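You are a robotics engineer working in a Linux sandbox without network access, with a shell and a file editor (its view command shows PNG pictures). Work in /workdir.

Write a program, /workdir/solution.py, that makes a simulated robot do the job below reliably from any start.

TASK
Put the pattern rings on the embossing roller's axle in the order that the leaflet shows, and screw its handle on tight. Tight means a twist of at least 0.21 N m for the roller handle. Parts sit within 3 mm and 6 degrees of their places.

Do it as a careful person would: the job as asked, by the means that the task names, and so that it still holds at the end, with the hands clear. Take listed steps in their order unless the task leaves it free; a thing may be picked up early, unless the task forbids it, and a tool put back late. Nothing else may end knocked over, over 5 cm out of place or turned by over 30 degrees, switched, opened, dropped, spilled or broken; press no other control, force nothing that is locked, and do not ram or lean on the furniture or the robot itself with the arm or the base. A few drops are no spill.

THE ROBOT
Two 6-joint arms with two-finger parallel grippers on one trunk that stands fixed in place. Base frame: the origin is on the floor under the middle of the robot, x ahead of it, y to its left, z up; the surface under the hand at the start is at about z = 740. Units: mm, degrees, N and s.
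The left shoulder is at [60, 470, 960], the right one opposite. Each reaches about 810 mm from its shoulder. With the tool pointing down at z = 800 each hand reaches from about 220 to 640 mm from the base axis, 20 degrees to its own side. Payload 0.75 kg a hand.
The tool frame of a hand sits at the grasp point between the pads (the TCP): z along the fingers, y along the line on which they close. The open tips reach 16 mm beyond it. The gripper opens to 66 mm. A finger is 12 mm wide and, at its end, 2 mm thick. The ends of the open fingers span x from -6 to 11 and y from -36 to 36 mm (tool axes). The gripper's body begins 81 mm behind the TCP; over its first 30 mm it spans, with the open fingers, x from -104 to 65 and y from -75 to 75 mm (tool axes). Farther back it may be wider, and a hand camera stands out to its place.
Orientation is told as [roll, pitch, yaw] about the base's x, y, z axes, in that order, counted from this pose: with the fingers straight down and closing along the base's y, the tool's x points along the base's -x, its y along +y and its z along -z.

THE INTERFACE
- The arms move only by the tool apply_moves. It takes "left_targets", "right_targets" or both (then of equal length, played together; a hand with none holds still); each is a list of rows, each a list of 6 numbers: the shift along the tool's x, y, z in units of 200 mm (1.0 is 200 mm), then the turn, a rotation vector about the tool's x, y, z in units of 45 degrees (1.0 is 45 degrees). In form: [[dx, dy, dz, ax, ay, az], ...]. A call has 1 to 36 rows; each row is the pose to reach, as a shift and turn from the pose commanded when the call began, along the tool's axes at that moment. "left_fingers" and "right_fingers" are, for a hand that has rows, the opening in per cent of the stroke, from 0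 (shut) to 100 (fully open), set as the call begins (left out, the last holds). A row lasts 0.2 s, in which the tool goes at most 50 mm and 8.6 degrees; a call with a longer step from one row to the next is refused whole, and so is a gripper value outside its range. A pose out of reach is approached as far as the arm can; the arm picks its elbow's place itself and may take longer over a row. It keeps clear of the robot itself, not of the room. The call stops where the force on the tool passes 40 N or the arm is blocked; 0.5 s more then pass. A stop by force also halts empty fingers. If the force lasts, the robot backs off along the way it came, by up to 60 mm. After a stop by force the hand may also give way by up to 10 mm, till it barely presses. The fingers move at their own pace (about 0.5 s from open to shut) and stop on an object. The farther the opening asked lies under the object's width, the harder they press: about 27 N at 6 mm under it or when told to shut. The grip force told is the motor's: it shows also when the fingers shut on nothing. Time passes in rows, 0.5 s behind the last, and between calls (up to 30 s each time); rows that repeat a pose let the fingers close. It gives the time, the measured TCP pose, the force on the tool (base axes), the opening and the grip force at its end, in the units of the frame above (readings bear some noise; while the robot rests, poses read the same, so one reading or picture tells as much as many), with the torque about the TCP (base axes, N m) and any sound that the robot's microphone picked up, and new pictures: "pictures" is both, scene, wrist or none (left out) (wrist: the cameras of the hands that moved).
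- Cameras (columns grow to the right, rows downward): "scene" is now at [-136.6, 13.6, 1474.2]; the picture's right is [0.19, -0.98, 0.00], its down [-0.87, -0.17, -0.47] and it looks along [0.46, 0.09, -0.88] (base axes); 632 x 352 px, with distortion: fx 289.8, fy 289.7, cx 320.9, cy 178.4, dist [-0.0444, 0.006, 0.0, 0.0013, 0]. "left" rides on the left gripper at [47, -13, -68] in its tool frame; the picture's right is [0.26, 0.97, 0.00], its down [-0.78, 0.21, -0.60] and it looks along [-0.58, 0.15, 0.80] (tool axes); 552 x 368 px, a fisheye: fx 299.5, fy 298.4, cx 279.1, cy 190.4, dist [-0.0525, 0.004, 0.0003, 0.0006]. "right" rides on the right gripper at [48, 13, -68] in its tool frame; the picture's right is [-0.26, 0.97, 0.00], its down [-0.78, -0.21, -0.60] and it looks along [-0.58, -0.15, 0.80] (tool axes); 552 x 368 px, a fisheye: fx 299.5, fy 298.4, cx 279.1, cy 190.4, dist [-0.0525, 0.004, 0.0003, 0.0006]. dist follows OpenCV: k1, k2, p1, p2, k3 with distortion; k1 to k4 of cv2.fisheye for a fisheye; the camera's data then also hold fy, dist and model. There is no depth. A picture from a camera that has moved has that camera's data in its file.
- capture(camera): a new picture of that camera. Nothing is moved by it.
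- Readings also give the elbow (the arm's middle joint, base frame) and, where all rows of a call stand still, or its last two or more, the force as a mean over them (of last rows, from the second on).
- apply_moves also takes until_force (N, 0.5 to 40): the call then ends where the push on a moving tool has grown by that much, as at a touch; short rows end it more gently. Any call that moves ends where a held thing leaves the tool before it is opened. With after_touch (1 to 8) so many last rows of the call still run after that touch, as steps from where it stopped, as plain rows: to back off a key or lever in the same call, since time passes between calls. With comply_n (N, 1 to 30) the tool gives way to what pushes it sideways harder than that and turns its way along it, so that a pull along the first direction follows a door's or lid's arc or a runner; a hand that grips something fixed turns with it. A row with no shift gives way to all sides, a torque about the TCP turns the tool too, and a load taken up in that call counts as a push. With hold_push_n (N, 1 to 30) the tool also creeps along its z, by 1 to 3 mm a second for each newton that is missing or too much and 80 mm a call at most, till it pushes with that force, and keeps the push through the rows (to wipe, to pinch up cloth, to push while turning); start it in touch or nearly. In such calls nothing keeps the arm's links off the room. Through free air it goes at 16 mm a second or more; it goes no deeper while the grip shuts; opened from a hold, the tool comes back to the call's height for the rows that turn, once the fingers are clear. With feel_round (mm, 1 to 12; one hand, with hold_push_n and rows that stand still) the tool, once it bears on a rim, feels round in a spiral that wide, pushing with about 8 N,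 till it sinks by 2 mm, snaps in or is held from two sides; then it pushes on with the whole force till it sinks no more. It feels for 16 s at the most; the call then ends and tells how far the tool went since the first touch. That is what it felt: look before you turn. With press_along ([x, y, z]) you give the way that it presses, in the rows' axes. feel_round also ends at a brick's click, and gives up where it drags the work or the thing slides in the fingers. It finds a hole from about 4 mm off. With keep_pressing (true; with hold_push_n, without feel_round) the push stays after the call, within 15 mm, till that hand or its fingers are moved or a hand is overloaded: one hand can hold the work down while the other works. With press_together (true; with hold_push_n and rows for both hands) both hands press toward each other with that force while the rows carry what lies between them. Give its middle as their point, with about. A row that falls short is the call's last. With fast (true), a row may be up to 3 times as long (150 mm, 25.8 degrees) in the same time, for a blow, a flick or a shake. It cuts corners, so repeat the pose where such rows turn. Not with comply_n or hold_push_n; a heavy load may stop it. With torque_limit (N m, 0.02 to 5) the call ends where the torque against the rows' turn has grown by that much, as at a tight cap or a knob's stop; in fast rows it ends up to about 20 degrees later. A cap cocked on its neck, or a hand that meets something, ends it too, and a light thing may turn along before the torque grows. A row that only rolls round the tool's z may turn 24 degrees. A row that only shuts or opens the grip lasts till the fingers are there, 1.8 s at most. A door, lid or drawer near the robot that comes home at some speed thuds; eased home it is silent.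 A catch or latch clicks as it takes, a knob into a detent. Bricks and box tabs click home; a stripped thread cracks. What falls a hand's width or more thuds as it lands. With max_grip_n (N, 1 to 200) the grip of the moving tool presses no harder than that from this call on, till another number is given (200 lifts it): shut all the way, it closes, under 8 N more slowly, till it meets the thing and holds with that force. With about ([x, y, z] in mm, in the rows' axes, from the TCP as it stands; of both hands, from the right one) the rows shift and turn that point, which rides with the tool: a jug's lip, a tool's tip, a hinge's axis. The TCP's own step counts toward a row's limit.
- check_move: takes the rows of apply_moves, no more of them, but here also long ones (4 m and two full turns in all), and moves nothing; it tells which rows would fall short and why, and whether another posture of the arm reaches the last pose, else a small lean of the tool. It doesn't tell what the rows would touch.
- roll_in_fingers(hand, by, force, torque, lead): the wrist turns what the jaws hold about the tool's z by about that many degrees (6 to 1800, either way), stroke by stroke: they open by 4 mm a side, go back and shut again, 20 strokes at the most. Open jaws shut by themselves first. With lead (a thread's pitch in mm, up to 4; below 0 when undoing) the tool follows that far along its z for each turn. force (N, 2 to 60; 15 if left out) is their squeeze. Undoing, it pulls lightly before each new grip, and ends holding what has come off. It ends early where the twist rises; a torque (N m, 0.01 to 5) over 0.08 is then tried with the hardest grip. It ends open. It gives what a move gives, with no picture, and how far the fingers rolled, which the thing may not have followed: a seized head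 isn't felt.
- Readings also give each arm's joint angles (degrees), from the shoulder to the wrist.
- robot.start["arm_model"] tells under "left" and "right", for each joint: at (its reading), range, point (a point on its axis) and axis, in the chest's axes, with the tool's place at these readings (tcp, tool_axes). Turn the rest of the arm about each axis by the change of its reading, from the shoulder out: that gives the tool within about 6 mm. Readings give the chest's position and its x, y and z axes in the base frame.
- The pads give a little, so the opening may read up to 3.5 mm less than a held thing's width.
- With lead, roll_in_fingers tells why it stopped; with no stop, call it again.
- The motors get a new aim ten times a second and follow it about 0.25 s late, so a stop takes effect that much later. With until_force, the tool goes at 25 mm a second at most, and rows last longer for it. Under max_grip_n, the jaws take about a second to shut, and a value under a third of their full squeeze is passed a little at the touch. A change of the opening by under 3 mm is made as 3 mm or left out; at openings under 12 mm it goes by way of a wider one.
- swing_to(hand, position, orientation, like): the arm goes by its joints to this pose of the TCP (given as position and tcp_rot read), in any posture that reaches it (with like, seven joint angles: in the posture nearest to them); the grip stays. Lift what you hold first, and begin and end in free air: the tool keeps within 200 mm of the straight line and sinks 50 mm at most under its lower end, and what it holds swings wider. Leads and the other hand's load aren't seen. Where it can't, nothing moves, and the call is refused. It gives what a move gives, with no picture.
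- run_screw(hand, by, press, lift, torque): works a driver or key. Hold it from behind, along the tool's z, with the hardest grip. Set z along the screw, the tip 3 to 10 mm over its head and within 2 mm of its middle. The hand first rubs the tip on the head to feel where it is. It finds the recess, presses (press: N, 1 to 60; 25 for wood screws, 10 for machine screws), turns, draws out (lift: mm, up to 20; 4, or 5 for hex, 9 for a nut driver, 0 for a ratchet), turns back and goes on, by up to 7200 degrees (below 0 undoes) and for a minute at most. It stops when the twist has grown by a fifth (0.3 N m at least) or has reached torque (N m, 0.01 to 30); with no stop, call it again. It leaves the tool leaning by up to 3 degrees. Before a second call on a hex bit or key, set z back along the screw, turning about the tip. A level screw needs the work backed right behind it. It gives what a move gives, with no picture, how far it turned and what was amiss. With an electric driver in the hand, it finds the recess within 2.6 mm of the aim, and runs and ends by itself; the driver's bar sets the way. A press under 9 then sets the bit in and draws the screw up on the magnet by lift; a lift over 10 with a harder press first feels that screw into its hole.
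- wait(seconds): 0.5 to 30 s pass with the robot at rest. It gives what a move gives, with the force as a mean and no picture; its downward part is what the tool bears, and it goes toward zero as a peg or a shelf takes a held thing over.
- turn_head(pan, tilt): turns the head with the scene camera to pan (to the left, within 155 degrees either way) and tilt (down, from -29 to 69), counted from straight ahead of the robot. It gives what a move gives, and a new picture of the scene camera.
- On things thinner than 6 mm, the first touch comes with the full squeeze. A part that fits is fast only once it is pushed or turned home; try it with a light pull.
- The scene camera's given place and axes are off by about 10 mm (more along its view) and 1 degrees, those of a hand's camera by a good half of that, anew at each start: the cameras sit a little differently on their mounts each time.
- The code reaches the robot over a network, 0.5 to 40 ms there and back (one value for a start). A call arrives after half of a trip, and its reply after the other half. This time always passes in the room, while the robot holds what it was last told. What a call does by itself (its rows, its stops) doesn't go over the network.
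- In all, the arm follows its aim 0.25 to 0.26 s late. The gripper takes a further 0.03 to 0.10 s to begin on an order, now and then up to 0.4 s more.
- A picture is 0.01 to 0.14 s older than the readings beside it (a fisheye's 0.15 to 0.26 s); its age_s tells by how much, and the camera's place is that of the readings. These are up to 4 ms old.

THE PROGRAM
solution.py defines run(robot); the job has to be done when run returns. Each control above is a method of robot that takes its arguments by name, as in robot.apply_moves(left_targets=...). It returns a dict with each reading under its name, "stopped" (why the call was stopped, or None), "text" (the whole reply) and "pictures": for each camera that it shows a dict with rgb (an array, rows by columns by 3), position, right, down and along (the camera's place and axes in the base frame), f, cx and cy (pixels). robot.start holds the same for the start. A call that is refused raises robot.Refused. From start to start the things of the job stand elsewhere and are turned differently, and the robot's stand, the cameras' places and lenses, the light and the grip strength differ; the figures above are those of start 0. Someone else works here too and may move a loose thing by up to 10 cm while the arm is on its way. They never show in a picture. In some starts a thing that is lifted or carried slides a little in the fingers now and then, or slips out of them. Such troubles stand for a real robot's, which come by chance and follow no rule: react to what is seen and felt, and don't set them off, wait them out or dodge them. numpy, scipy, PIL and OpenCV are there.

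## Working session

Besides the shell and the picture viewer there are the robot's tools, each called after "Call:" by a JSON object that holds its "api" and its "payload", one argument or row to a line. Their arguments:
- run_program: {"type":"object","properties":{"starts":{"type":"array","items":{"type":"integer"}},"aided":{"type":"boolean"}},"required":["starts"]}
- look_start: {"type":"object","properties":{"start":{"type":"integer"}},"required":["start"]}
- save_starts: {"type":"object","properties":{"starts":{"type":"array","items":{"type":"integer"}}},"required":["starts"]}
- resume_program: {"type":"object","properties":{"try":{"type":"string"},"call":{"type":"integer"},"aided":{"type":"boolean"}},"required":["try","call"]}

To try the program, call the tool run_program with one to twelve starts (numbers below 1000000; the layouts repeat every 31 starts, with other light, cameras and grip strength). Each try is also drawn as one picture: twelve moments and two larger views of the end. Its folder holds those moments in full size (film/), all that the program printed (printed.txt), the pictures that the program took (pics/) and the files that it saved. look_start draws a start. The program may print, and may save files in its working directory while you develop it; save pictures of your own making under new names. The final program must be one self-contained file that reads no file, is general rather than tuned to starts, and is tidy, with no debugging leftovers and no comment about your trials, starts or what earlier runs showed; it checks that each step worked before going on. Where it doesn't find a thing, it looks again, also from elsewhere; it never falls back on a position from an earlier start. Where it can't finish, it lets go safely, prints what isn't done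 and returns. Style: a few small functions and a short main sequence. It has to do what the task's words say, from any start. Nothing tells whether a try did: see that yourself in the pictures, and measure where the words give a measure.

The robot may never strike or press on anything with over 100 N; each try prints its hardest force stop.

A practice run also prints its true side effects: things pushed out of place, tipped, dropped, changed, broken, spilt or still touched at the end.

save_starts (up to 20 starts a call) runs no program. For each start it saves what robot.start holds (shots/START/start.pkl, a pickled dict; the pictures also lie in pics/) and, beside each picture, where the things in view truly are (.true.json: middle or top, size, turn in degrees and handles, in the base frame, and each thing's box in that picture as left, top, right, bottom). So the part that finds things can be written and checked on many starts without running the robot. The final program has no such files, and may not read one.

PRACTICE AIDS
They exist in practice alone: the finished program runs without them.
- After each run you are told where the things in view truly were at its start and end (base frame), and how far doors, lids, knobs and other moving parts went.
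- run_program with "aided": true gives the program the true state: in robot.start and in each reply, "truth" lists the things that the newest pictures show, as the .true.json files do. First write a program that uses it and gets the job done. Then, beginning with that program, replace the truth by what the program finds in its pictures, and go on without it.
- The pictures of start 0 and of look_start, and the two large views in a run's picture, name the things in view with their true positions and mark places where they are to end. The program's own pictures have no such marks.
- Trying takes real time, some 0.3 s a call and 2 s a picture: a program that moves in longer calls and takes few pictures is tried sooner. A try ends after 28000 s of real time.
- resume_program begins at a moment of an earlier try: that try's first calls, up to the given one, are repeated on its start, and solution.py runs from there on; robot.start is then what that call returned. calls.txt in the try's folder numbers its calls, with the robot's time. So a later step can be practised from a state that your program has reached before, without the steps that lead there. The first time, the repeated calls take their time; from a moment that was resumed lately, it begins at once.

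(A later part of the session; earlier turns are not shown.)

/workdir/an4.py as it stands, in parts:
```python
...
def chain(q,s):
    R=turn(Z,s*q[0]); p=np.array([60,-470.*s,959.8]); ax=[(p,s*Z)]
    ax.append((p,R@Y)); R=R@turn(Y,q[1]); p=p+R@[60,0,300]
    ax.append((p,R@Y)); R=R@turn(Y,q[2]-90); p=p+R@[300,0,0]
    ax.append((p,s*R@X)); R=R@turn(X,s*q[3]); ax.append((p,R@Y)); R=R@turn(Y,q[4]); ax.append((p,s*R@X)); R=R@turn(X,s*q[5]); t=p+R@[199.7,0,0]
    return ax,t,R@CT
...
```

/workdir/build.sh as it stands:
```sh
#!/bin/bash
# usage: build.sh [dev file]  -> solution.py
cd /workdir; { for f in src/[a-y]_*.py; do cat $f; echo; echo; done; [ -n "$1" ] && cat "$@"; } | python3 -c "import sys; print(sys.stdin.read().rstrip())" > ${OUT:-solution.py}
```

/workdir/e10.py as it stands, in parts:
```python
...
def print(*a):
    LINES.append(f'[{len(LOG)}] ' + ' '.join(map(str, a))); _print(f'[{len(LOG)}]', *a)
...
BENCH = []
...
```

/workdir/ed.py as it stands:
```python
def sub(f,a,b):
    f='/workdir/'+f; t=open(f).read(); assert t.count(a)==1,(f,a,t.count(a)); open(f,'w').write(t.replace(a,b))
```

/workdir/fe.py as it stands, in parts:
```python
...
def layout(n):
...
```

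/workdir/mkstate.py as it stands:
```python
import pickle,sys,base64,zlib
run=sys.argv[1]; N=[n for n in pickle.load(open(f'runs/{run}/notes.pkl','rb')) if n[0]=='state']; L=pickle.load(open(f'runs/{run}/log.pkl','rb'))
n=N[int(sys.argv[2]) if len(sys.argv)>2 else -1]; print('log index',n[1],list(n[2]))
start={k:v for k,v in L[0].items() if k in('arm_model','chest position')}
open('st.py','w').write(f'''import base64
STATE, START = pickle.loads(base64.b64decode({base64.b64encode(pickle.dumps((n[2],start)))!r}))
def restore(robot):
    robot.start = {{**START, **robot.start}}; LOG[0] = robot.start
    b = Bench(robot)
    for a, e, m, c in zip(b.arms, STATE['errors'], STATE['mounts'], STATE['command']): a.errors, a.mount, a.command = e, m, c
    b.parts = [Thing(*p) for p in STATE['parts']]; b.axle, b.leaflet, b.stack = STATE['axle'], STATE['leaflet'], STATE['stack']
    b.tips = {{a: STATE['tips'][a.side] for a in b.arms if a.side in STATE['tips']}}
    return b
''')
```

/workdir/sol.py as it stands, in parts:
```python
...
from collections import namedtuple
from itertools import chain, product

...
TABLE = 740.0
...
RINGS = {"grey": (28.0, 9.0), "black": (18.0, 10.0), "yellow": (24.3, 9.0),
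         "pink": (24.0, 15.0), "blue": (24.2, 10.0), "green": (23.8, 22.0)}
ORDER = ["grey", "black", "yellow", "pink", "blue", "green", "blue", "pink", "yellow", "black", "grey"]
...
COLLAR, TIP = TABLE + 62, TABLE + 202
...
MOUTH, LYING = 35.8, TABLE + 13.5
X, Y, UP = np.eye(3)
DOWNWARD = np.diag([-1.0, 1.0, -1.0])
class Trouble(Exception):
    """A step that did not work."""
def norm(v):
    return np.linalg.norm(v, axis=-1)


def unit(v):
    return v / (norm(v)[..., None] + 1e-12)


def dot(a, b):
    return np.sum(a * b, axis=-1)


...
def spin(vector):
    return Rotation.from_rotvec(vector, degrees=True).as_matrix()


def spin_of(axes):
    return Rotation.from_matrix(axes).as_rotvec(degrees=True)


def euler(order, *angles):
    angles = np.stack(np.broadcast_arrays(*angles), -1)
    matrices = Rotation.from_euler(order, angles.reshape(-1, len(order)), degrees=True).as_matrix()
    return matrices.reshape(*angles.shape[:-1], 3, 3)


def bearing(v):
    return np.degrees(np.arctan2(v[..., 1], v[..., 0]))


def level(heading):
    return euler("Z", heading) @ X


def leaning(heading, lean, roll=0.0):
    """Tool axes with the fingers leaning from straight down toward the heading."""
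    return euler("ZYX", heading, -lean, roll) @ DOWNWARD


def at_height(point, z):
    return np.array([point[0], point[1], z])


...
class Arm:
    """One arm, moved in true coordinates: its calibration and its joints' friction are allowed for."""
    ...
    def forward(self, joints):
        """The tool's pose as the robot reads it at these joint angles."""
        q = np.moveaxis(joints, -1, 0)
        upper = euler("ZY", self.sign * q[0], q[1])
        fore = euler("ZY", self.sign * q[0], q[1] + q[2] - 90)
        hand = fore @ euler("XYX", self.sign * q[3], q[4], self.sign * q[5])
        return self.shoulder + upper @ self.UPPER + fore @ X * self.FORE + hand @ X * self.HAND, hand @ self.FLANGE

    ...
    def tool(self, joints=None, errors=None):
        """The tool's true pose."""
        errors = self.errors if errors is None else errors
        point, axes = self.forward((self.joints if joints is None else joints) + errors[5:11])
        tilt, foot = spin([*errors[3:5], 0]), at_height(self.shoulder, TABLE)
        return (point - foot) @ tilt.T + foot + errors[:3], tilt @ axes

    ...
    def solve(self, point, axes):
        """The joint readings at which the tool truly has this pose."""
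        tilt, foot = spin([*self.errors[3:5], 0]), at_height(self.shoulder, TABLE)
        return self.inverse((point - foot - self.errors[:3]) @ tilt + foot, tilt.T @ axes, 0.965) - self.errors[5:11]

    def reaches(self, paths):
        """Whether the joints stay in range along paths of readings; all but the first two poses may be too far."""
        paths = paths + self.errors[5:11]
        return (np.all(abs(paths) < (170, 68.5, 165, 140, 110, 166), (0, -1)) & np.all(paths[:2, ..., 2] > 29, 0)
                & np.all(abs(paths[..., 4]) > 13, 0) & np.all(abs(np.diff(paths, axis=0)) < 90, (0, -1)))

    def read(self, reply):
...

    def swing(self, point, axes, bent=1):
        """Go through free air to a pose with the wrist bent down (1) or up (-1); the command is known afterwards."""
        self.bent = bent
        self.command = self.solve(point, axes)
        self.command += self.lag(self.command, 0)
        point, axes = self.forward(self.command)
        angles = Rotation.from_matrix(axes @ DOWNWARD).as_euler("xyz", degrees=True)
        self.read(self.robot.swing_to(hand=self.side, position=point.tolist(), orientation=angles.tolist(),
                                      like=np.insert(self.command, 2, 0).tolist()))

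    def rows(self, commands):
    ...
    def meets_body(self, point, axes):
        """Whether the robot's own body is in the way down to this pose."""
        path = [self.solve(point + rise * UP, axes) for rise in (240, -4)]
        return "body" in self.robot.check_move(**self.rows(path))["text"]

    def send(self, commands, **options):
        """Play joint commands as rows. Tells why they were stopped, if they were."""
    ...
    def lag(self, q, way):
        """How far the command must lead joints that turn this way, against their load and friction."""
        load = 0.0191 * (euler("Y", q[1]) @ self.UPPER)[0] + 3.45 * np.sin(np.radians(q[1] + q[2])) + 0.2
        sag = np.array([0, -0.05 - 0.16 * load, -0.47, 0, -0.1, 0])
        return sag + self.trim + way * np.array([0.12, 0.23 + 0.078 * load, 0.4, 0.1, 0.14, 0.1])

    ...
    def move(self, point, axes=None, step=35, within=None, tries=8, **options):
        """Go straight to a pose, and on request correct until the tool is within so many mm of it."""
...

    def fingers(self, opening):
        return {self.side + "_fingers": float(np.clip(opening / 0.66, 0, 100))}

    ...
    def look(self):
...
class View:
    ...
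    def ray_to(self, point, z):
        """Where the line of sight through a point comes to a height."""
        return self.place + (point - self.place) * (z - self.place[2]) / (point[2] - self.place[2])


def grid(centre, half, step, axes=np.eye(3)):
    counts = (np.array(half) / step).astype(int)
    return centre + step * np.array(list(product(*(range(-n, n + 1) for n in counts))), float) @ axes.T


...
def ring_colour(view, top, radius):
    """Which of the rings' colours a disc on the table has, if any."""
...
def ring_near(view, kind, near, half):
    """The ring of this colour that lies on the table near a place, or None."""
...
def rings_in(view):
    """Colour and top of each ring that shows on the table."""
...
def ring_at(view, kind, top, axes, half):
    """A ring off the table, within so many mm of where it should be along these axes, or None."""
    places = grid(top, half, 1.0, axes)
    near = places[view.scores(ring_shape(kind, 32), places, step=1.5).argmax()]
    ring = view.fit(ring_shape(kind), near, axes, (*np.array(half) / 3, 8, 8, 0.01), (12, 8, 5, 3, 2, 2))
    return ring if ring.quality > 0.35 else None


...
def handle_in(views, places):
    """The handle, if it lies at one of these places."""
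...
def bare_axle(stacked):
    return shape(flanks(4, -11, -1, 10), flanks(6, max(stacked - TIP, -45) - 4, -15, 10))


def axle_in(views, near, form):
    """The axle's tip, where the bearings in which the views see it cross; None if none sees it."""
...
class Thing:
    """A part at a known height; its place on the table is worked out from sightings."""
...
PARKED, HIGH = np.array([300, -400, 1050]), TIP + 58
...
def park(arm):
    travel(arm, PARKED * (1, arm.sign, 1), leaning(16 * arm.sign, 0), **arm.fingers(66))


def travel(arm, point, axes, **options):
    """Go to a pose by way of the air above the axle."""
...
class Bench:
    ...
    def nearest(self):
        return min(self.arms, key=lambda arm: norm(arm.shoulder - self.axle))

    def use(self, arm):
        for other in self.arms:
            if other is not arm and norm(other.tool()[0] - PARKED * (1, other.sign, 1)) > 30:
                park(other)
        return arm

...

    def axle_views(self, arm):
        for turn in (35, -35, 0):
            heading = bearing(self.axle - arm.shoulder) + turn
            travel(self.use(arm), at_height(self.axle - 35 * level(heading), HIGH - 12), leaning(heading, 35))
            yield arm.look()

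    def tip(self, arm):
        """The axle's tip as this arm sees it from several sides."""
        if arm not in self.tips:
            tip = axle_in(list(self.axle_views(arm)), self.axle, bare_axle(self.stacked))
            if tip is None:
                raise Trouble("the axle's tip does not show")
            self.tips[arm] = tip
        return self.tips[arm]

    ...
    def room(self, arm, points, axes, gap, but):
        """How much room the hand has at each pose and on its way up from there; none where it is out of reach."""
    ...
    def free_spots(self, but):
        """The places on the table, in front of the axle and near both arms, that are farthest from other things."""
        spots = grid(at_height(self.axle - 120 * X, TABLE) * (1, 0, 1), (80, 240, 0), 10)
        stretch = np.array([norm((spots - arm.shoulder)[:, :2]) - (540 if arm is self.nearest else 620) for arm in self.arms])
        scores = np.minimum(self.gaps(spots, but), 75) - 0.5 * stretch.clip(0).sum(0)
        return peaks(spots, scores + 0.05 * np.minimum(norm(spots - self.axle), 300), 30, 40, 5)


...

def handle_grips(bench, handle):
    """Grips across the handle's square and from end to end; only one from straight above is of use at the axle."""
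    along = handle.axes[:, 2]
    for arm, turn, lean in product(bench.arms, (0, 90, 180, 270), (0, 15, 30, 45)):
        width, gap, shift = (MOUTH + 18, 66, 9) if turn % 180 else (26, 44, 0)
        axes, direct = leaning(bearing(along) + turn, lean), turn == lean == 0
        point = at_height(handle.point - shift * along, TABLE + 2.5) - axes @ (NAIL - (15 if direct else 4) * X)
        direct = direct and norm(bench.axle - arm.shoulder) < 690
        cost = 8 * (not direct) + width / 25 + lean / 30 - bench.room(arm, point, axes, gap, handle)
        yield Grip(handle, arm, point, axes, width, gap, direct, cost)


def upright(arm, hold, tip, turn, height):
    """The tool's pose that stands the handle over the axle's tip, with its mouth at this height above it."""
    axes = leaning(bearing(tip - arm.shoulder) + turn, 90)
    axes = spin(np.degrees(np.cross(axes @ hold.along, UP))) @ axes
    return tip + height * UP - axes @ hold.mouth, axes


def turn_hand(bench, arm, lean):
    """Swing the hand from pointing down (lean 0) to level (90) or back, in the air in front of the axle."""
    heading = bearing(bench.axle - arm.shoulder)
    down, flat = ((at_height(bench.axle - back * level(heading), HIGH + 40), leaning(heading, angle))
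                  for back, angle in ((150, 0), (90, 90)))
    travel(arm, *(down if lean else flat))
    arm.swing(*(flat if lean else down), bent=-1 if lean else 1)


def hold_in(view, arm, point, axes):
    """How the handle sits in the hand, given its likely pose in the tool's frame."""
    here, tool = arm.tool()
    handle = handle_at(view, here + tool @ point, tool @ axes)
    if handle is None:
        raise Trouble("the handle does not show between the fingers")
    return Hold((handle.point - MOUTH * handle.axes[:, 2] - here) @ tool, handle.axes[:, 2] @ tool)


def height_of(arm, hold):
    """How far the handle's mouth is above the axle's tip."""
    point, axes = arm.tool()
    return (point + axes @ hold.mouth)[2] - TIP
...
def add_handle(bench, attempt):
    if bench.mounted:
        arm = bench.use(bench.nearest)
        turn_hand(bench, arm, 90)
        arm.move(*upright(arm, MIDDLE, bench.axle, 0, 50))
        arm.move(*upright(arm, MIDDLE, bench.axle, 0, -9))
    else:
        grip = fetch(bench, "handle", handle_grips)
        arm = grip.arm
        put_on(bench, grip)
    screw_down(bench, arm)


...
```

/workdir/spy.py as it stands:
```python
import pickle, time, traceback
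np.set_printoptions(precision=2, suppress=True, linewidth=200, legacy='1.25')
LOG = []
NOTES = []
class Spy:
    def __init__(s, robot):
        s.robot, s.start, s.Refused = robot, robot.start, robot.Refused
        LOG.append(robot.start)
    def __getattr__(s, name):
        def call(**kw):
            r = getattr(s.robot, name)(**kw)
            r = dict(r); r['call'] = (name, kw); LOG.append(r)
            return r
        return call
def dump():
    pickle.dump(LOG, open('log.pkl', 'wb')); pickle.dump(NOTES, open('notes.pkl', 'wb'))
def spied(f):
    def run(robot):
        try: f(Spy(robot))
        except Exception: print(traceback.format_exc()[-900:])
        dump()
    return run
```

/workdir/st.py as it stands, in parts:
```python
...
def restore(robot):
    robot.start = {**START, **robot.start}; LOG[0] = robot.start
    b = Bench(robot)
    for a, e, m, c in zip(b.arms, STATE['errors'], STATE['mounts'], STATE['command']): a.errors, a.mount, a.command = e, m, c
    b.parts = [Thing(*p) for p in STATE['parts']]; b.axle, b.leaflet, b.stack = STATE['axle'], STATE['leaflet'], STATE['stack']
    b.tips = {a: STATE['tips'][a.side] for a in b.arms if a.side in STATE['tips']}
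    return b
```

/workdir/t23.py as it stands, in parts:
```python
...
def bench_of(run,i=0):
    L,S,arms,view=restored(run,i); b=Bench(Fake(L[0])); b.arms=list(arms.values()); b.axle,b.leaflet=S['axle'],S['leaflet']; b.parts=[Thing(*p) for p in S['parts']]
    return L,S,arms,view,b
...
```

View /workdir/v/a.png

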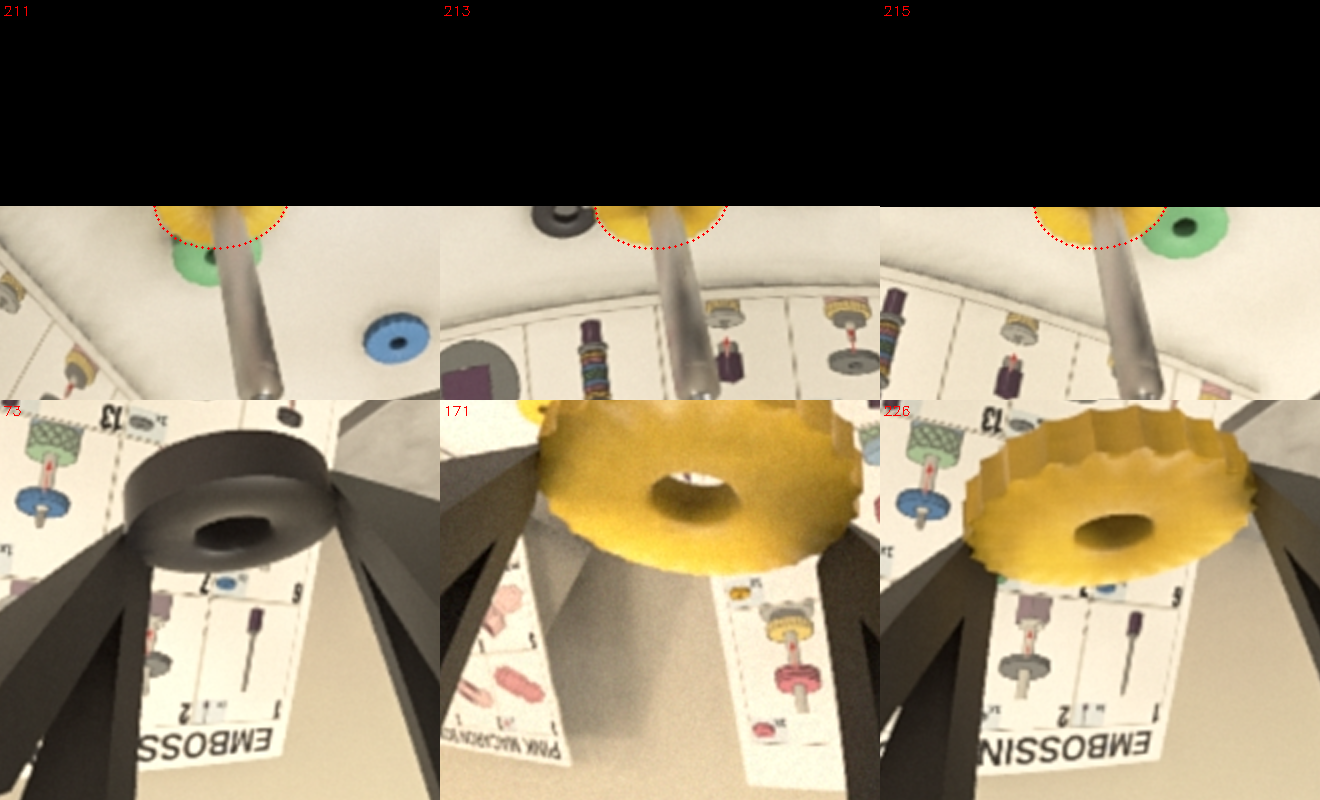

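```bash
cd /workdir && cat > e19.py <<'E'
def near(arm, p):
    t = min([t for t in arm.reply['truth'] if 'ring' in t['name'] or 'handle' in t['name']], key=lambda t: norm(t['centre'] - p)); return t['centre'], t['tilt']
@spied
def run(robot):
    b = restore(robot); BENCH.append(b)
    P = lambda x, y: min(b.parts, key=lambda p: norm(p.point[:2] - (x, y)))
    for (x, y), side, lean, roll, back, way in (((433, 95), 0, 30, 0, 12, (0, 50)), ((365, -300), 1, 20, 150, 0, (50, 0)), ((545, -208), 1, 35, 0, 12, (0, -60))):
        part, arm = P(x, y), b.use(b.arms[side]); h = bearing(part.point - arm.shoulder)
        axes = leaning(h, lean) @ euler('Z', roll); top = part.point + (13 * UP if part.kind == 'handle' else -back * level(h))
        corner = min([np.array([x, y, 15.6]) for x in (-1.3, 8.6) for y in (-2, 2)], key=lambda c: (axes @ c)[2])
        point = top - axes @ corner
        travel(arm, point + 45 * UP, axes, **arm.fingers(0)); arm.look(); before = near(arm, part.point)
        arm.move(point + 5 * UP, axes, within=2); arm.move(point - 8 * UP, axes, step=5); z = (arm.tool()[0] - point, arm.reply[arm.side + '_wrist_force'])
        arm.move(point - 8 * UP + (*way, 0), axes, step=8); z2 = arm.tool()[0] - point
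        arm.move(point + 45 * UP + (*way, 0), axes); arm.look()
        print(part.kind, roll, before, near(arm, part.point + (*way, 0)), way, z, z2)
    for arm in b.arms:
        b.use(arm); park(arm); arm.swing(*arm.tool())
        q = np.array([40, 10, 90, 0, 50, 0.]); arm.send([q]); print(arm.joints)
        for q5 in (-30, 30, -15):
            q = q.copy(); q[4] = q5; print(arm.send([q, q]), arm.joints)
        q = q.copy(); q[4] = 50; print(arm.send([q, q]), arm.joints); park(arm)
E
python mkstate.py 024_start24 0; ./build.sh spy.py e10.py st.py e19.py; python - <<'E'
from t23 import *
for run in ('024_start5','024_start23','017_start6'):
    L,S,arms,view,b=bench_of(run,-1); print(b.axle)
    for arm in b.arms:
        h=bearing(b.axle-arm.shoulder)
        for back,angle,bent in((150,0,1),(90,90,-1)):
            arm.bent=bent; print(arm.side,round(norm(b.axle-arm.shoulder)),arm.solve(at_height(b.axle-back*level(h),HIGH+40),leaning(h,angle)))
E
```

```text
log index 32 ['errors', 'mounts', 'command', 'parts', 'axle', 'leaflet', 'tips', 'stack']
[442.5  65.  942. ]
left 557 [46.98  9.   82.3   0.62 88.2   0.74]
left 557 [ 47.11   0.34 136.6    0.8  -47.45   0.57]
right 658 [ 53.43  32.8   45.66   0.99 103.69  -2.25]
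right 658 [ 53.4   15.68 114.4   -0.05 -37.93  -0.98]
[437.5   5.  942. ]
left 599 [51.52 17.6  70.61 -2.42 91.15  1.53]
left 599 [ 51.51   6.95 128.23  -1.93 -45.83   0.91]
right 607 [51.68 19.88 66.66  0.78 92.13 -1.73]
right 607 [ 51.67   8.44 125.5    0.63 -45.28  -1.54]
[435. -40. 942.]
left 633 [52.67 25.84 57.23  2.22 95.47 -1.84]
left 633 [ 52.62  11.9  120.22   1.42 -43.59  -0.85]
right 571 [49.06 11.42 79.15  0.08 87.3  -0.16]
right 571 [ 49.1    2.43 134.14   0.59 -48.69  -0.79]
```

Call:
{"api": "resume_program", "payload": {
  "try": "024_start24",
  "call": 32,
  "aided": true
}}

```text
start 24: the program ran to its end; ended at 169 s after 49 calls; force stops 0; side effects: none; picture: runs/026_start24/film.png
truly, at the start (base frame, mm): guide ring middle [326.0, 142.0, 744.0], turned -78.0 degrees; spacer ring middle [251.0, 137.0, 745.0], turned 72.0 degrees; fluted ring middle [591.0, 224.0, 744.0], turned 86.0 degrees; ribbed ring middle [365.0, -300.0, 747.0], turned 38.0 degrees; beaded ring middle [499.0, -46.0, 745.0], turned -104.0 degrees; quilted ring middle [295.0, -27.0, 751.0], turned 157.0 degrees; beaded ring middle [374.0, -4.0, 745.0], turned 20.0 degrees; ribbed ring middle [433.0, 95.0, 747.0], turned -103.0 degrees; fluted ring middle [359.0, -105.0, 744.0], turned 99.0 degrees; spacer ring middle [475.0, -160.0, 745.0], turned 35.0 degrees; guide ring middle [269.0, -227.0, 744.0], turned 129.0 degrees; roller handle middle [545.0, -208.0, 754.0], turned 175.0 degrees; roller axle middle [440.0, -40.0, 845.0], turned -90.0 degrees; pink macaron box inner wall middle [362.0, -438.0, 741.0], turned to 0.0 degrees (shut 90.0, open 0.0); pink macaron box wall top middle [362.0, -465.0, 741.0], turned to -0.0 degrees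 (shut 90.0, open 0.0); pink macaron box front wall middle [362.0, -493.0, 741.0], turned to -0.0 degrees (shut 90.0, open 0.0)
truly, at the end (base frame, mm): guide ring middle [326.0, 142.0, 744.0], turned -78.0 degrees; spacer ring middle [251.0, 137.0, 745.0], turned 72.0 degrees; fluted ring middle [591.0, 224.0, 744.0], turned 86.0 degrees; ribbed ring middle [417.0, -295.0, 747.0], turned 39.0 degrees; beaded ring middle [499.0, -46.0, 745.0], turned -104.0 degrees; quilted ring middle [295.0, -27.0, 751.0], turned 157.0 degrees; beaded ring middle [374.0, -4.0, 745.0], turned 20.0 degrees; ribbed ring middle [503.0, 59.0, 747.0], turned -101.0 degrees; fluted ring middle [359.0, -105.0, 744.0], turned 99.0 degrees; spacer ring middle [475.0, -160.0, 745.0], turned 35.0 degrees; guide ring middle [269.0, -227.0, 744.0], turned 129.0 degrees; roller handle middle [546.0, -266.0, 754.0], turned 176.0 degrees; heart topper middle [344.0, 435.0, 796.0], turned -90.0 degrees; sugar rose middle [292.0, 410.0, 781.0], turned -90.0 degrees; sugar rose middle [292.0, 460.0, 781.0], turned -90.0 degrees; short pillar middle [396.0, 410.0, 796.0], turned -90.0 degrees
truly, parts that move: pink macaron box inner wall turns from 90 (shut) to 0 (open) degrees: 0 at the start, 0 to 0 on the way, 0 at the end; pink macaron box wall top turns from 90 (shut) to 0 (open) degrees: -0 at the start, -0 to -0 on the way, -0 at the end; pink macaron box front wall turns from 90 (shut) to 0 (open) degrees: -0 at the start, -0 to -0 on the way, -0 at the end; pink macaron box right front ear turns from 90 (shut) to 0 (open) degrees: -0 at the start, -0 to -0 on the way, -0 at the end; pink macaron box left front ear turns from 90 (shut) to 0 (open) degrees: -0 at the start, -0 to -0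 on the way, -0 at the end
[10] pink 0 ([503.0, 59.0, 747.0], 0) ([503.0, 59.0, 747.0], 0) (0, 50) (array([-0.12,  1.05, -9.01]), [-1.1, 0.2, 3.2]) [-0.75 50.02 -7.25]
[22] pink 150 ([365.0, -300.0, 747.0], 0) ([417.0, -295.0, 747.0], 0) (50, 0) (array([ 4.78,  1.41, -1.73]), [-7.1, -3.1, 22.9]) [53.46  6.33 -1.65]
[32] handle 0 ([545.0, -208.0, 754.0], 92) ([546.0, -266.0, 754.0], 92) (0, -60) (array([2.22, 3.08, 1.42]), [-2.1, -1.5, 11.1]) [  3.11 -51.95   1.11]
[37] [40.31  9.68 91.76 -0.27 50.16  0.01]
[38] None [ 40.29  10.16  90.95   0.62 -29.61  -0.44]
[39] None [39.75 10.43 90.81  1.14 29.56 -1.22]
[40] None [ 40.05  10.41  90.91  -0.23 -14.91   0.06]
[41] None [39.91 10.48 90.71  0.06 49.51 -0.11]
[45] [40.76 10.09 91.56 -0.66 49.96  1.36]
[46] None [ 40.11  10.47  90.54   0.17 -29.72  -0.31]
[47] None [39.97 10.59 90.27  0.   29.84 -0.09]
[48] None [ 39.96  10.61  90.57  -0.57 -14.07   0.73]
[49] None [40.03 10.55 91.28 -0.28 49.08  0.38]
```

```bash
cd /workdir && cp -r src src_old1 && git init -q 2>/dev/null; cat > src/g_rings.py <<'E'
# ---------------------------------------------------------------- picking up and setting down

# The corner of the fingers that is lowest when the hand leans, and the middle of their shut ends.
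NAIL, POINTER = np.array([8.6, 0, 15.6]), np.array([3.6, 0, 15.6])
# A way to hold a part: the tool's pose at the table, the part's width and the fingers' opening,
# whether the part can go to the axle as it is held, and how awkward all that is.
Grip = namedtuple("Grip", "part arm point axes width gap direct cost")


def holds(grip):
    return -5 < grip.arm.width - grip.width < 3


def check_hold(grip):
    if not holds(grip):
        raise Trouble(f"the {grip.part.kind} part is not in the fingers")


def roomy(bench, batch):
    """Those of a batch of grips that leave the hand room; the tighter ones cost more."""
    rooms = bench.room(batch.arm, batch.point, batch.axes, batch.gap, batch.part)
    direct, costs = np.broadcast_arrays(batch.direct, batch.cost - np.minimum(rooms, 10))
    return [batch._replace(point=batch.point[i], axes=batch.axes[i], direct=direct[i], cost=costs[i])
            for i in np.flatnonzero(rooms > 3)]


def easiest(grips):
    grips = sorted(grips, key=lambda grip: grip.cost)
    return next((grip for grip in grips if not grip.arm.meets_body(grip.point, grip.axes)), None)


def find_again(bench, part, view):
    """Where a part lies now."""
    if part.kind == "handle":
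        handle = handle_in([view], grid(at_height(part.point, LYING), (130, 130, 0), 3.5))
        poses = [handle[:2]] if handle else []
    else:
        top = ring_near(view, part.kind, part.point, 12)
        tops = [top] if top is not None else [top for kind, top in rings_in(view) if kind == part.kind]
        tops = [view.ray_to(top, part.point[2]) for top in tops]
        poses = [(top, part.axes) for top in tops if bench.gaps(top[None], part)[0] > 10]
    if not poses:
        raise Trouble(f"the {part.kind} part is not where it was")
    return poses[0]


def lower(arm, point, axes, within=2.5):
    """Go down a short way where something may be in the way."""
    arm.move(point, axes, step=8, within=within, tries=3)
    if arm.tool()[0][2] > point[2] + 3:
        raise Trouble("the hand met something on its way down")


def pick_up(bench, grip):
    """Look at the part from above, take it and lift it a little. Gives None if it has moved since it was last seen."""
    arm, part, (point, axes) = bench.use(grip.arm), grip.part, (grip.part.point, grip.part.axes)
    travel(arm, grip.point + 45 * UP, grip.axes, **arm.fingers(grip.gap))
    part.point, part.axes = find_again(bench, part, arm.look())
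    turn = spin_of(part.axes @ axes.T) * UP
    if norm(part.point - point) > 6 or norm(turn) > 6:
        return None
    point, axes = at_height(part.point + spin(turn) @ (grip.point - point), grip.point[2]), spin(turn) @ grip.axes
    arm.move(point + (part.point[2] - TABLE + 8) * UP, axes, within=2)
    lower(arm, point, axes, 1.5)
    arm.grip(0)
    bench.held = grip = grip._replace(point=arm.tool()[0], axes=arm.tool()[1])
    check_hold(grip)
    arm.move(grip.point + 45 * UP)
    return grip


def set_down(bench, grip):
    """Put the held part on a free spot from which it can go to the axle."""
    arm, part, ways = grip.arm, grip.part, []
    for rank, spot in enumerate(bench.free_spots(part)):
        spot, turns = at_height(spot, part.point[2]), np.arange(-90, 91, 15)
        swings = euler("Z", bearing(spot - arm.shoulder) + turns + 90 - bearing(grip.axes[:, 1]))
        backward = swings @ part.axes[:, 2] @ unit(bench.nearest.shoulder - spot) > 0.8
        ways += roomy(bench, grip._replace(point=spot + swings @ (grip.point - part.point), axes=swings @ grip.axes,
                                           cost=rank / 2 + abs(turns) / 150 + 4 * backward))
    there = easiest(ways)
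    if there is None:
        raise Trouble(f"there is no room to put the {part.kind} part down")
    travel(arm, there.point + 20 * UP, there.axes)
    arm.move(there.point + 0.5 * UP, step=8, within=2, tries=2)
    arm.grip(grip.gap)
    swing = there.axes @ grip.axes.T
    part.point, part.axes, bench.held = there.point + swing @ (part.point - grip.point), swing @ part.axes, None
    arm.move(there.point + 45 * UP)


def touches(bench, part):
    """Ways to set the shut fingers on top of a part."""
    turns, leans, rolls = combinations(np.arange(-60, 61, 10), np.arange(20, 61, 5), np.arange(-180, 180, 30))
    for arm in bench.arms:
        heading = bearing(part.point - arm.shoulder)
        top = part.point + (13 * UP if part.kind == "handle" else -RINGS[part.kind][0] / 2 * level(heading))
        axes = leaning(heading + turns, leans) @ euler("Z", rolls)
        points = top - axes @ POINTER + (5 * abs(axes[:, 2, :1]) + 2 * abs(axes[:, 2, 1:2])) * UP
        yield from roomy(bench, Grip(part, arm, points, axes, 0, 0, False, leans / 30 + abs(rolls) / 90))


def drags(bench, part, grips):
    """Touches, each with a way along which it can draw the part to a place where it can be gripped."""
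    starts, radius = sorted(touches(bench, part), key=lambda touch: touch.cost), RINGS.get(part.kind, (36,))[0]
    lengths, headings = combinations((40, 60, 80, 100, 130), np.arange(0, 360, 15))
    ways, shares = lengths[:, None] * level(headings), np.linspace(0.2, 1, 5)[:, None, None]
    gaps = bench.gaps(at_height(part.point, TABLE) + shares * ways, part) - radius
    for way in ways[np.argsort(lengths / 20 - gaps.min(0).clip(max=3) - gaps[-1].clip(max=30) / 3)]:
        if starts and any(grips(bench, Thing(part.kind, part.point + way, part.axes))):
            for touch in starts[:60]:
                if bench.room(touch.arm, touch.point + shares[:, 0] * way, np.tile(touch.axes, (5, 1, 1)), 0, part).min() > 3:
                    yield touch, way


def draw_out(bench, parts, grips):
    """Draw a part that is hemmed in along the table, with a finger on top of it."""
    for touch, way in chain(*(drags(bench, part, grips) for part in parts)):
        arm = bench.use(touch.arm)
        travel(arm, touch.point + 20 * UP, touch.axes, **arm.fingers(0))
        arm.move(touch.point + 5 * UP, touch.axes, within=2)
        for point in (touch.point - 6 * UP, touch.point + way - 6 * UP, touch.point + way + 45 * UP):
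            arm.move(point, touch.axes, step=8)
        touch.part.point = touch.part.point + way
        return
    raise Trouble(f"the hands have no way to the {parts[0].kind} part")


def fetch(bench, kind, grips):
    """Take a part so that it can go to the axle, after moving it to a better place if need be."""
    parts = [part for part in bench.parts if part.kind == kind]
    if not parts:
        raise Trouble(f"no {kind} part shows on the table")
    for _ in range(6):
        grip = easiest(grip for part in parts for grip in grips(bench, part))
        if grip is None:
            draw_out(bench, parts, grips)
            continue
        if grip.direct:
            bench.tip(grip.arm)
        grip = pick_up(bench, grip)
        if grip and grip.direct:
            return grip
        if grip:
            set_down(bench, grip)
    raise Trouble(f"the {kind} part cannot be brought to the axle")


# ---------------------------------------------------------------- the rings

def threading_way(bench, arm, lean):
    """A heading at which the hand can slide a ring down the axle and back away from it, or None."""
    for turn in (0, 15, -15, 30, -30, 45, -45):
        heading = bearing(bench.axle - arm.shoulder) + turn * arm.sign
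        over = bench.axle - leaning(heading, lean) @ NAIL
        path = over + np.outer((40, 0, -60, -120, -112), UP) - np.outer((0, 0, 0, 0, 45), level(heading))
        if arm.reaches(arm.solve(path, leaning(heading, lean))):
            return heading
    return None


def ring_grips(bench, ring):
    """Grips across a ring. The arms cannot reach over the axle from above, so only leaning ones are of use there."""
    radius, height = RINGS[ring.kind]
    turns, leans = combinations(np.arange(-120, 121, 10), (0, 10, 20, 30, 35, 40, 45))
    for arm in bench.arms:
        axes = leaning(bearing(ring.point - arm.shoulder) + turns, leans)
        points = at_height(ring.point, TABLE + height / 5) - axes @ NAIL
        direct = np.isin(leans, [lean for lean in (30, 35, 40, 45) if threading_way(bench, arm, lean) is not None])
        costs = abs(turns) / 40 + abs(leans - 35) / 10 + norm(ring.point - bench.axle) / 200 + 6 * ~direct
        yield from roomy(bench, Grip(ring, arm, points, axes, 2 * radius, min(2 * radius + 12, 66), direct, costs))


def thread(bench, grip):
    """Slide the held ring down the axle and let go of it just over the stack."""
    arm, kind, tip = grip.arm, grip.part.kind, bench.tip(grip.arm)
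    lean, height = 5 * round(np.degrees(np.arccos(-grip.axes[2, 2])) / 5), RINGS[kind][1]
    heading = threading_way(bench, arm, lean)
    axes = euler("Z", heading + 90 - bearing(grip.axes[:, 1])) @ grip.axes
    top = (grip.part.point - grip.point) @ grip.axes
    travel(arm, tip + (height + 36) * UP - axes @ top, axes)
    view, (point, axes) = arm.look(), arm.tool()
    check_hold(grip)
    ring = ring_at(view, kind, point + axes @ top, euler("Z", heading), (10, 2, 8))
    if ring is None:
        raise Trouble(f"the {kind} ring sits badly in the fingers")
    top = (ring.point - point) @ axes
    axes = spin(np.degrees(np.cross(ring.axes[:, 2], UP))) @ axes
    seen = axle_in([view], tip, bare_axle(bench.stacked))
    over = (tip if seen is None else seen) + height * UP - axes @ top
    arm.move(over + 5 * UP, axes, within=1)
    deepest = min(TIP - bench.stacked - 1.5, 120)
    for depth in [d for d in (8, 20, 40, 60, 80, 100) if d < deepest - 4] + [deepest]:
        lower(arm, over - depth * UP, axes)
    arm.grip(min(grip.gap + 4, 66))
    bench.held = None
    bench.parts.remove(grip.part)
    arm.move(over - (deepest - 8) * UP - 45 * level(heading), axes)


def on_stack(bench, arm, kind, views):
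    """Whether one of the views shows a ring of this colour lying flat on the stack."""
    top = at_height(bench.tip(arm), bench.stacked + RINGS[kind][1])
    for view in views:
        ring = ring_at(view, kind, top, np.eye(3), (0.5, 0.5, 25))
        if ring and abs(ring.point[2] - top[2]) < 3.5 and ring_colour(view, ring.point, RINGS[kind][0]) == kind:
            return True
    return False


def add_ring(bench, attempt):
    kind, arm = ORDER[len(bench.stack)], bench.nearest
    if not (attempt and on_stack(bench, arm, kind, bench.stack_views(arm))):
        grip = fetch(bench, kind, ring_grips)
        thread(bench, grip)
        if not on_stack(bench, grip.arm, kind, chain([grip.arm.look()], bench.stack_views(grip.arm))):
            raise Trouble(f"the {kind} ring does not lie on the stack")
    bench.stack.append(kind)
E
cat > p1.py <<'E'
from ed import sub
sub('src/a_geom.py','''def at_height(''','''def combinations(*choices):
    return [column.ravel() for column in np.meshgrid(*choices)]


def at_height(''')
sub('src/b_arm.py','''    def swing(self, point, axes, bent=1):
        """Go through free air to a pose with the wrist bent down (1) or up (-1); the command is known afterwards."""
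        self.bent = bent
        self.command = self.solve(point, axes)
        self.command += self.lag(self.command, 0)
        point, axes = self.forward(self.command)
        angles = Rotation.from_matrix(axes @ DOWNWARD).as_euler("xyz", degrees=True)
        self.read(self.robot.swing_to(hand=self.side, position=point.tolist(), orientation=angles.tolist(),
                                      like=np.insert(self.command, 2, 0).tolist()))
''','''    def anchor(self):
        """Command the present pose outright. Rows count from the commanded pose, which the readings do not tell."""
        command = self.joints + self.lag(self.joints, 0)
        point, axes = self.forward(command)
        angles = Rotation.from_matrix(axes @ DOWNWARD).as_euler("xyz", degrees=True)
        self.read(self.robot.swing_to(hand=self.side, position=point.tolist(), orientation=angles.tolist(),
                                      like=np.insert(command, 2, 0).tolist()))
        self.command = command
''')
sub('src/b_arm.py','''    def fingers(self''','''    def bend_over(self, point, axes):
        """Go to a pose at which the wrist is bent the other way, keeping the hand in the arm's plane."""
        self.bent *= -1
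        stopped = self.send(np.array([self.command, self.solve(point, axes)]) * (1, 1, 1, 0, 1, 0))
        if stopped:
            raise Trouble(f"the {self.side} hand was stopped: {stopped}")

    def fingers(self''')
sub('src/f_bench.py','arm.swing(*arm.tool())','arm.anchor()')
sub('src/y_main.py','arm.swing(*arm.tool())','arm.anchor()')
sub('src/h_handle.py','arm.swing(*(flat if lean else down), bent=-1 if lean else 1)','arm.bend_over(*(flat if lean else down))')
sub('src/f_bench.py','''    def axle_views(self, arm):
        for turn in (35, -35, 0):
            heading = bearing(self.axle - arm.shoulder) + turn
            travel(self.use(arm), at_height(self.axle - 35 * level(heading), HIGH - 12), leaning(heading, 35))
            yield arm.look()
''','''    def axle_views(self, arm, back, lean):
        for turn in (35, -35, 0):
            heading = bearing(self.axle - arm.shoulder) + turn
            travel(self.use(arm), at_height(self.axle - back * level(heading), HIGH - 12), leaning(heading, lean))
            yield arm.look()

    def stack_views(self, arm):
        return self.axle_views(arm, 75, 25)
''')
sub('src/f_bench.py','list(self.axle_views(arm))','list(self.axle_views(arm, 35, 35))')
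s=open('src/h_handle.py').read(); a=s.index('    along = handle.axes[:, 2]\n'); b=s.index('def upright')
s=s[:a]+'''    along = handle.axes[:, 2]
    for arm, (width, gap, shift, turn) in product(bench.arms, ((26, 44, 0, 0), (MOUTH + 18, 66, 9, 90))):
        turns, leans = combinations((turn, turn + 180), (0, 15, 30, 45))
        axes, plain = leaning(bearing(along) + turns, leans), (turns == 0) & (leans == 0)
        points = at_height(handle.point - shift * along, TABLE + 2.5) - dot(axes, NAIL - np.outer(4 + 11 * plain, X)[:, None])
        direct = plain & (norm(bench.axle - arm.shoulder) < 690)
        yield from roomy(bench, Grip(handle, arm, points, axes, width, gap, direct, 8 * ~direct + width / 25 + leans / 30))


'''+s[b:]
open('src/h_handle.py','w').write(s)
E
python p1.py && OUT=sol.py ./build.sh && cat > fe4.py <<'E'
from fe import *
import sol
Arm.meets_body=lambda s,p,a: False
for n in map(int,sys.argv[1:]) if len(sys.argv)>1 else range(31):
    b=layout(n); out=[]; t0=time.time()
    if b.axle is None: print(n,'no axle',len(b.parts)); continue
    for k,kind in enumerate(ORDER+['handle']):
        b.stack=ORDER[:k]; G=handle_grips if kind=='handle' else ring_grips; parts=[p for p in b.parts if p.kind==kind]
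        if not parts: out.append(f'{kind}?'); continue
        for _ in range(6):
            g=easiest(g for p in parts for g in G(b,p))
            if g is None:
                d=next(chain(*(drags(b,p,G) for p in parts)),None)
                if d is None: out.append(f'NO-{kind}{(parts[0].point-b.axle)[:2].astype(int)}t{len(list(touches(b,parts[0])))}'); b.parts.remove(parts[0]); break
                t,way=d; out.append(f'drag-{kind}{(t.part.point-b.axle)[:2].astype(int)}{way[:2].astype(int)}r{b.room(t.arm,t.point[None],t.axes[None],0,t.part)[0]:.0f}'); t.part.point=t.part.point+way; continue
            r=b.room(g.arm,g.point[None],g.axes[None],g.gap,g.part)[0]
            if r<6: out.append(f'tight-{kind}{r:.0f}')
            if g.direct: b.parts.remove(g.part); break
            class A:
                pass
            sol.travel=lambda *a,**k:None; g.arm.move=g.arm.grip=lambda *a,**k:None
            try: set_down(b,g); out.append(f'relay-{kind}')
            except Trouble as e: out.append('NOROOM'); break
        else: out.append('LOOP')
    print(n,b.axle[:2].astype(int),*out,f'{time.time()-t0:.0f}s',flush=True)
E
python fe4.py
```

```text
0 [440 -40] relay-handle 0s
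1 [490  10] 0s
2 [540  60] drag-yellow[ 72 -27][  0 -60]r10 relay-handle 0s
3 [490  10] drag-yellow[ 80 -29][  0 -40]r17 0s
4 [490 -90] drag-grey[73 11][ 0 60]r12 1s
5 [440  60] 1s
6 [440 -40] 1s
7 [490 -40] relay-handle 1s
8 [540  10] tight-pink5 1s
9 [490 -40] relay-handle 1s
10 [440  10] 1s
11 [540  10] drag-grey[90 26][-10  38]r18 1s
12 [490  10] drag-grey[63  6][15 57]r10 drag-handle[ 150 -230][   0 -100]r15 relay-handle 1s
13 [540  60] tight-blue5 drag-grey[ 70 -57][-10 -38]r16 1s
14 [540 110] NO-green[ 95 -67]t0 relay-blue relay-handle 1s
15 [440  60] 1s
16 [490 -40] relay-handle 1s
17 [490 -90] tight-handle6 relay-handle 1s
18 [440  60] tight-grey3 1s
19 [540  10] drag-blue[92 26][-10  38]r24 1s
20 [540  60] drag-green[ 71 -43][ 15 -57]r14 relay-handle 1s
21 [440  10] relay-handle 1s
22 [440  60] 1s
23 [440  10] drag-black[69  5][10 38]r13 1s
24 [440 -40] drag-blue[59 -6][ 28 -28]r10 1s
25 [440  10] 1s
26 [540 -40] drag-blue[77 24][ 0 40]r13 0s
27 [440 -40] drag-handle[ 93 -13][  0 -60]r21 0s
28 [440  10] drag-black[77 -1][10 38]r20 0s
29 [440 -40] 0s
30 [490  10] drag-grey[61 17][15 57]r11 1s
```

```bash
cd /workdir && cat > fe5.py <<'E'
from fe import *
b=layout(14); p=[p for p in b.parts if p.kind=='green'][0]; print(p.point,b.leaflet,[(q.kind,q.point[:2].astype(int).tolist()) for q in b.parts if norm(q.point-p.point)<150])
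for k in (0,5):
  b.stack=ORDER[:k]
  for arm in b.arms:
    turns,leans,rolls,ang,rad=combinations(np.arange(-60,61,5),np.arange(20,81,2.5),np.arange(-180,180,30),(-60,0,60),(12,17))
    h=bearing(p.point-arm.shoulder); axes=leaning(h+turns,leans)@euler('Z',rolls)
    pts=p.point-rad[:,None]*level(h+ang)-axes@POINTER+(5*abs(axes[:,2,:1])+2*abs(axes[:,2,1:2]))*UP
    r=np.concatenate([b.room(arm,pts[i:i+5000],axes[i:i+5000],0,p) for i in range(0,len(pts),5000)])
    o=np.argsort(-r)[:6]; print(k,arm.side,(r>3).sum(),[(round(r[i]),turns[i],leans[i],rolls[i],ang[i],rad[i]) for i in o])
E
python fe5.py
```

```text
[635.  43. 762.] [690. 110. 740.] [('green', [635, 43])]
0 left 28 [(10, -25, 42.5, -90, -60, 17), (8, -20, 37.5, -90, -60, 17), (8, -20, 40.0, -90, -60, 17), (8, -30, 42.5, -90, 0, 12), (7, -30, 40.0, -90, 0, 17), (7, -25, 42.5, -90, -60, 12)]
0 right 0 [(0, -60, 20.0, -180, -60, 12), (0, -60, 20.0, -180, -60, 17), (0, -60, 20.0, -180, 0, 12), (0, -60, 20.0, -180, 0, 17), (0, -60, 20.0, -180, 60, 12), (0, -60, 20.0, -180, 60, 17)]
5 left 0 [(0, -60, 60.0, -30, -60, 17), (0, -60, 60.0, -90, 60, 12), (0, -60, 60.0, -90, 60, 17), (0, -60, 60.0, -60, -60, 12), (0, -60, 60.0, -60, -60, 17), (0, -60, 60.0, -60, 0, 12)]
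5 right 0 [(0, -60, 20.0, -180, -60, 12), (0, -60, 20.0, -180, -60, 17), (0, -60, 20.0, -180, 0, 12), (0, -60, 20.0, -180, 0, 17), (0, -60, 20.0, -180, 60, 12), (0, -60, 20.0, -180, 60, 17)]
```

```bash
cd /workdir && cat > p2.py <<'E'
from ed import sub
s=open('src/g_rings.py').read()
a=s.index('def touches('); b=s.index('# ---------------------------------------------------------------- the rings')
c=s.index('def threading_way'); d=s.index('def thread(')
h=open('src/h_handle.py').read(); e=h.index('def handle_grips'); f=h.index('def upright')
i=s.index('def easiest')
head=s[:i].replace('picking up and setting down','ways to take hold of a part')
grips=s[c:d]+'''def handle_grips(bench, handle):
    """Grips across the handle's square and from end to end; only one from straight above is of use at the axle."""
    along = handle.axes[:, 2]
    for arm, (width, gap, shift, turn) in product(bench.arms, ((26, 44, 0, 0), (MOUTH + 18, 66, 9, 90))):
        turns, leans = combinations((turn, turn + 180), (0, 15, 30, 45))
        axes, plain = leaning(bearing(along) + turns, leans), (turns == 0) & (leans == 0)
        points = at_height(handle.point - shift * along, TABLE + 2.5) - axes @ NAIL
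        points += np.where(plain, 15, 4)[:, None] * axes[..., 0]
        direct = plain & (norm(bench.axle - arm.shoulder) < 690)
        costs = 8 * ~direct + width / 25 + leans / 30
        yield from roomy(bench, Grip(handle, arm, points, axes, width, gap, direct, costs))


def grips_on(bench, part):
    return handle_grips(bench, part) if part.kind == "handle" else ring_grips(bench, part)


def touches(bench, part):
    """Ways to set the shut fingers on top of a part."""
    turns, leans, rolls = combinations(np.arange(-60, 61, 5), np.arange(20, 61, 2.5), np.arange(-180, 180, 30))
    for arm in bench.arms:
        heading = bearing(part.point - arm.shoulder)
        top = part.point + (13 * UP if part.kind == "handle" else -0.55 * RINGS[part.kind][0] * level(heading))
        axes = leaning(heading + turns, leans) @ euler("Z", rolls)
        points = top - axes @ POINTER + np.outer(abs(axes[:, 2]) @ (5, 2, 0), UP)
        yield from roomy(bench, Grip(part, arm, points, axes, 0, 0, False, leans / 30 + abs(rolls) / 90))


def hemmed_in(bench, part):
    """Whether a part could not be gripped beside the finished stack, even with the other parts gone."""
    later = copy(bench)
    later.stack, later.parts = ORDER, []
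    return not any(grips_on(later, part))


def drags(bench, part):
    """Touches, each with a way along which it can draw the part out into the open; the best come first."""
    starts, radius = sorted(touches(bench, part), key=lambda touch: touch.cost)[:60], RINGS.get(part.kind, (36,))[0]
    lengths, headings = combinations((40, 60, 80, 100, 130), np.arange(0, 360, 15))
    ways, shares = lengths[:, None] * level(headings), np.linspace(0.2, 1, 5)[:, None]
    gaps = bench.gaps(at_height(part.point, TABLE) + shares[:, None] * ways, part) - radius
    for way in ways[np.argsort(lengths / 20 - gaps.min(0).clip(max=3) - gaps[-1].clip(max=30) / 3)]:
        if not hemmed_in(bench, Thing(part.kind, part.point + way, part.axes)):
            for touch in starts:
                if bench.room(touch.arm, touch.point + shares * way, np.tile(touch.axes, (5, 1, 1)), 0, part).min() > 3:
                    yield touch, way


'''
j=s.index('def find_again')
moves='# ---------------------------------------------------------------- picking up and setting down\n\n'+s[j:a]+'''def draw_out(bench, parts):
    """Draw one of these parts along the table with the fingertips on top of it, if there is a way."""
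    touch, way = next(chain(*(drags(bench, part) for part in parts)), (None, None))
    if touch:
        arm = bench.use(touch.arm)
        travel(arm, touch.point + 20 * UP, touch.axes, **arm.fingers(0))
        arm.move(touch.point + 5 * UP, touch.axes, within=2)
        for point in (touch.point - 6 * UP, touch.point + way - 6 * UP, touch.point + way + 45 * UP):
            arm.move(point, touch.axes, step=8)
        touch.part.point = touch.part.point + way


def make_room(bench, attempt):
    """Draw out the parts that lie behind the holder, while the axle is still bare."""
    for part in bench.parts:
        if hemmed_in(bench, part):
            draw_out(bench, [part])


def fetch(bench, kind):
    """Take a part so that it can go to the axle, after moving it to a better place if need be."""
    parts = [part for part in bench.parts if part.kind == kind]
    if not parts:
        raise Trouble(f"no {kind} part shows on the table")
    for _ in range(6):
        grip = easiest(grip for part in parts for grip in grips_on(bench, part))
        if grip is None:
            draw_out(bench, parts)
            continue
        if grip.direct:
            bench.tip(grip.arm)
        grip = pick_up(bench, grip)
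        if grip and grip.direct:
            return grip
        if grip:
            set_down(bench, grip)
    raise Trouble(f"the {kind} part cannot be brought to the axle")


# ---------------------------------------------------------------- the rings

'''+s[d:].replace('fetch(bench, kind, ring_grips)','fetch(bench, kind)')
open('src/g_grips.py','w').write((head+s[i:j]+grips).rstrip()+'\n')
open('src/h_rings.py','w').write(moves)
open('src/i_handle.py','w').write((h[:e]+h[f:]).replace('fetch(bench, "handle", handle_grips)','fetch(bench, "handle")'))
import os; os.remove('src/g_rings.py'); os.remove('src/h_handle.py')
sub('src/a_geom.py','from itertools','from copy import copy\nfrom itertools')
E
python p2.py && OUT=sol.py ./build.sh && cat > fe4.py <<'E'
from fe import *
import sol
Arm.meets_body=lambda s,p,a: False
def drag(b,parts,out,tag):
    d=next(chain(*(drags(b,p) for p in parts)),None)
    if d is None: out.append(f'NO{tag}-{parts[0].kind}{(parts[0].point-b.axle)[:2].astype(int)}t{len(list(touches(b,parts[0])))}'); return False
    t,way=d; out.append(f'{tag}-{t.part.kind}{(t.part.point-b.axle)[:2].astype(int)}{way[:2].astype(int)}r{b.room(t.arm,t.point[None],t.axes[None],0,t.part)[0]:.0f}'); t.part.point=t.part.point+way; return True
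def sim(b):
    out=[]
    for p in b.parts:
        if hemmed_in(b,p): drag(b,[p],out,'early')
    for k,kind in enumerate(ORDER+['handle']):
        b.stack=ORDER[:k]; parts=[p for p in b.parts if p.kind==kind]
        if not parts: out.append(f'{kind}?'); continue
        for _ in range(6):
            g=easiest(g for p in parts for g in grips_on(b,p))
            if g is None:
                if not drag(b,parts,out,'late'): b.parts.remove(parts[0]); break
                continue
            r=b.room(g.arm,g.point[None],g.axes[None],g.gap,g.part)[0]
            if r<6: out.append(f'tight-{kind}{r:.0f}')
            if g.direct: b.parts.remove(g.part); break
            sol.travel=lambda *a,**k:None; g.arm.move=g.arm.grip=lambda *a,**k:None
            try: set_down(b,g); out.append(f'relay-{kind}')
            except Trouble as e: out.append('NOROOM'); break
        else: out.append('LOOP')
    return out
if __name__=='__main__':
  for n in map(int,sys.argv[1:]) if len(sys.argv)>1 else range(31):
    b=layout(n); t0=time.time(); out=sim(b)
    if [o for o in out if o!='relay-handle']: print(n,b.axle[:2].astype(int),*out,f'{time.time()-t0:.0f}s',flush=True)
E
python fe4.py
```

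```text
2 [540  60] early-yellow[ 72 -27][  0 -40]r10 relay-handle 1s
3 [490  10] late-yellow[ 80 -29][  0 -40]r10 1s
4 [490 -90] early-grey[73 11][ 10 -38]r10 2s
8 [540  10] tight-pink5 1s
11 [540  10] early-grey[90 26][10 38]r18 1s
12 [490  10] early-grey[63  6][ 15 -57]r10 early-handle[ 150 -230][   0 -100]r15 relay-handle 2s
13 [540  60] early-grey[ 70 -57][ 10 -38]r14 tight-blue5 1s
14 [540 110] NOearly-green[ 95 -67]t2 NOlate-green[ 95 -67]t0 relay-blue relay-handle 6s
17 [490 -90] tight-handle6 relay-handle 1s
18 [440  60] tight-grey3 1s
19 [540  10] early-blue[92 26][-91  91]r11 2s
20 [540  60] early-green[ 71 -43][ 10 -38]r10 relay-handle 2s
23 [440  10] early-black[69  5][10 38]r12 2s
24 [440 -40] early-blue[59 -6][28 28]r10 2s
26 [540 -40] early-blue[77 24][10 38]r10 tight-blue6 1s
27 [440 -40] early-handle[ 93 -13][  0 -40]r12 tight-handle4 relay-handle 2s
28 [440  10] early-black[77 -1][10 38]r12 3s
30 [490  10] early-grey[61 17][38 10]r10 3s
```

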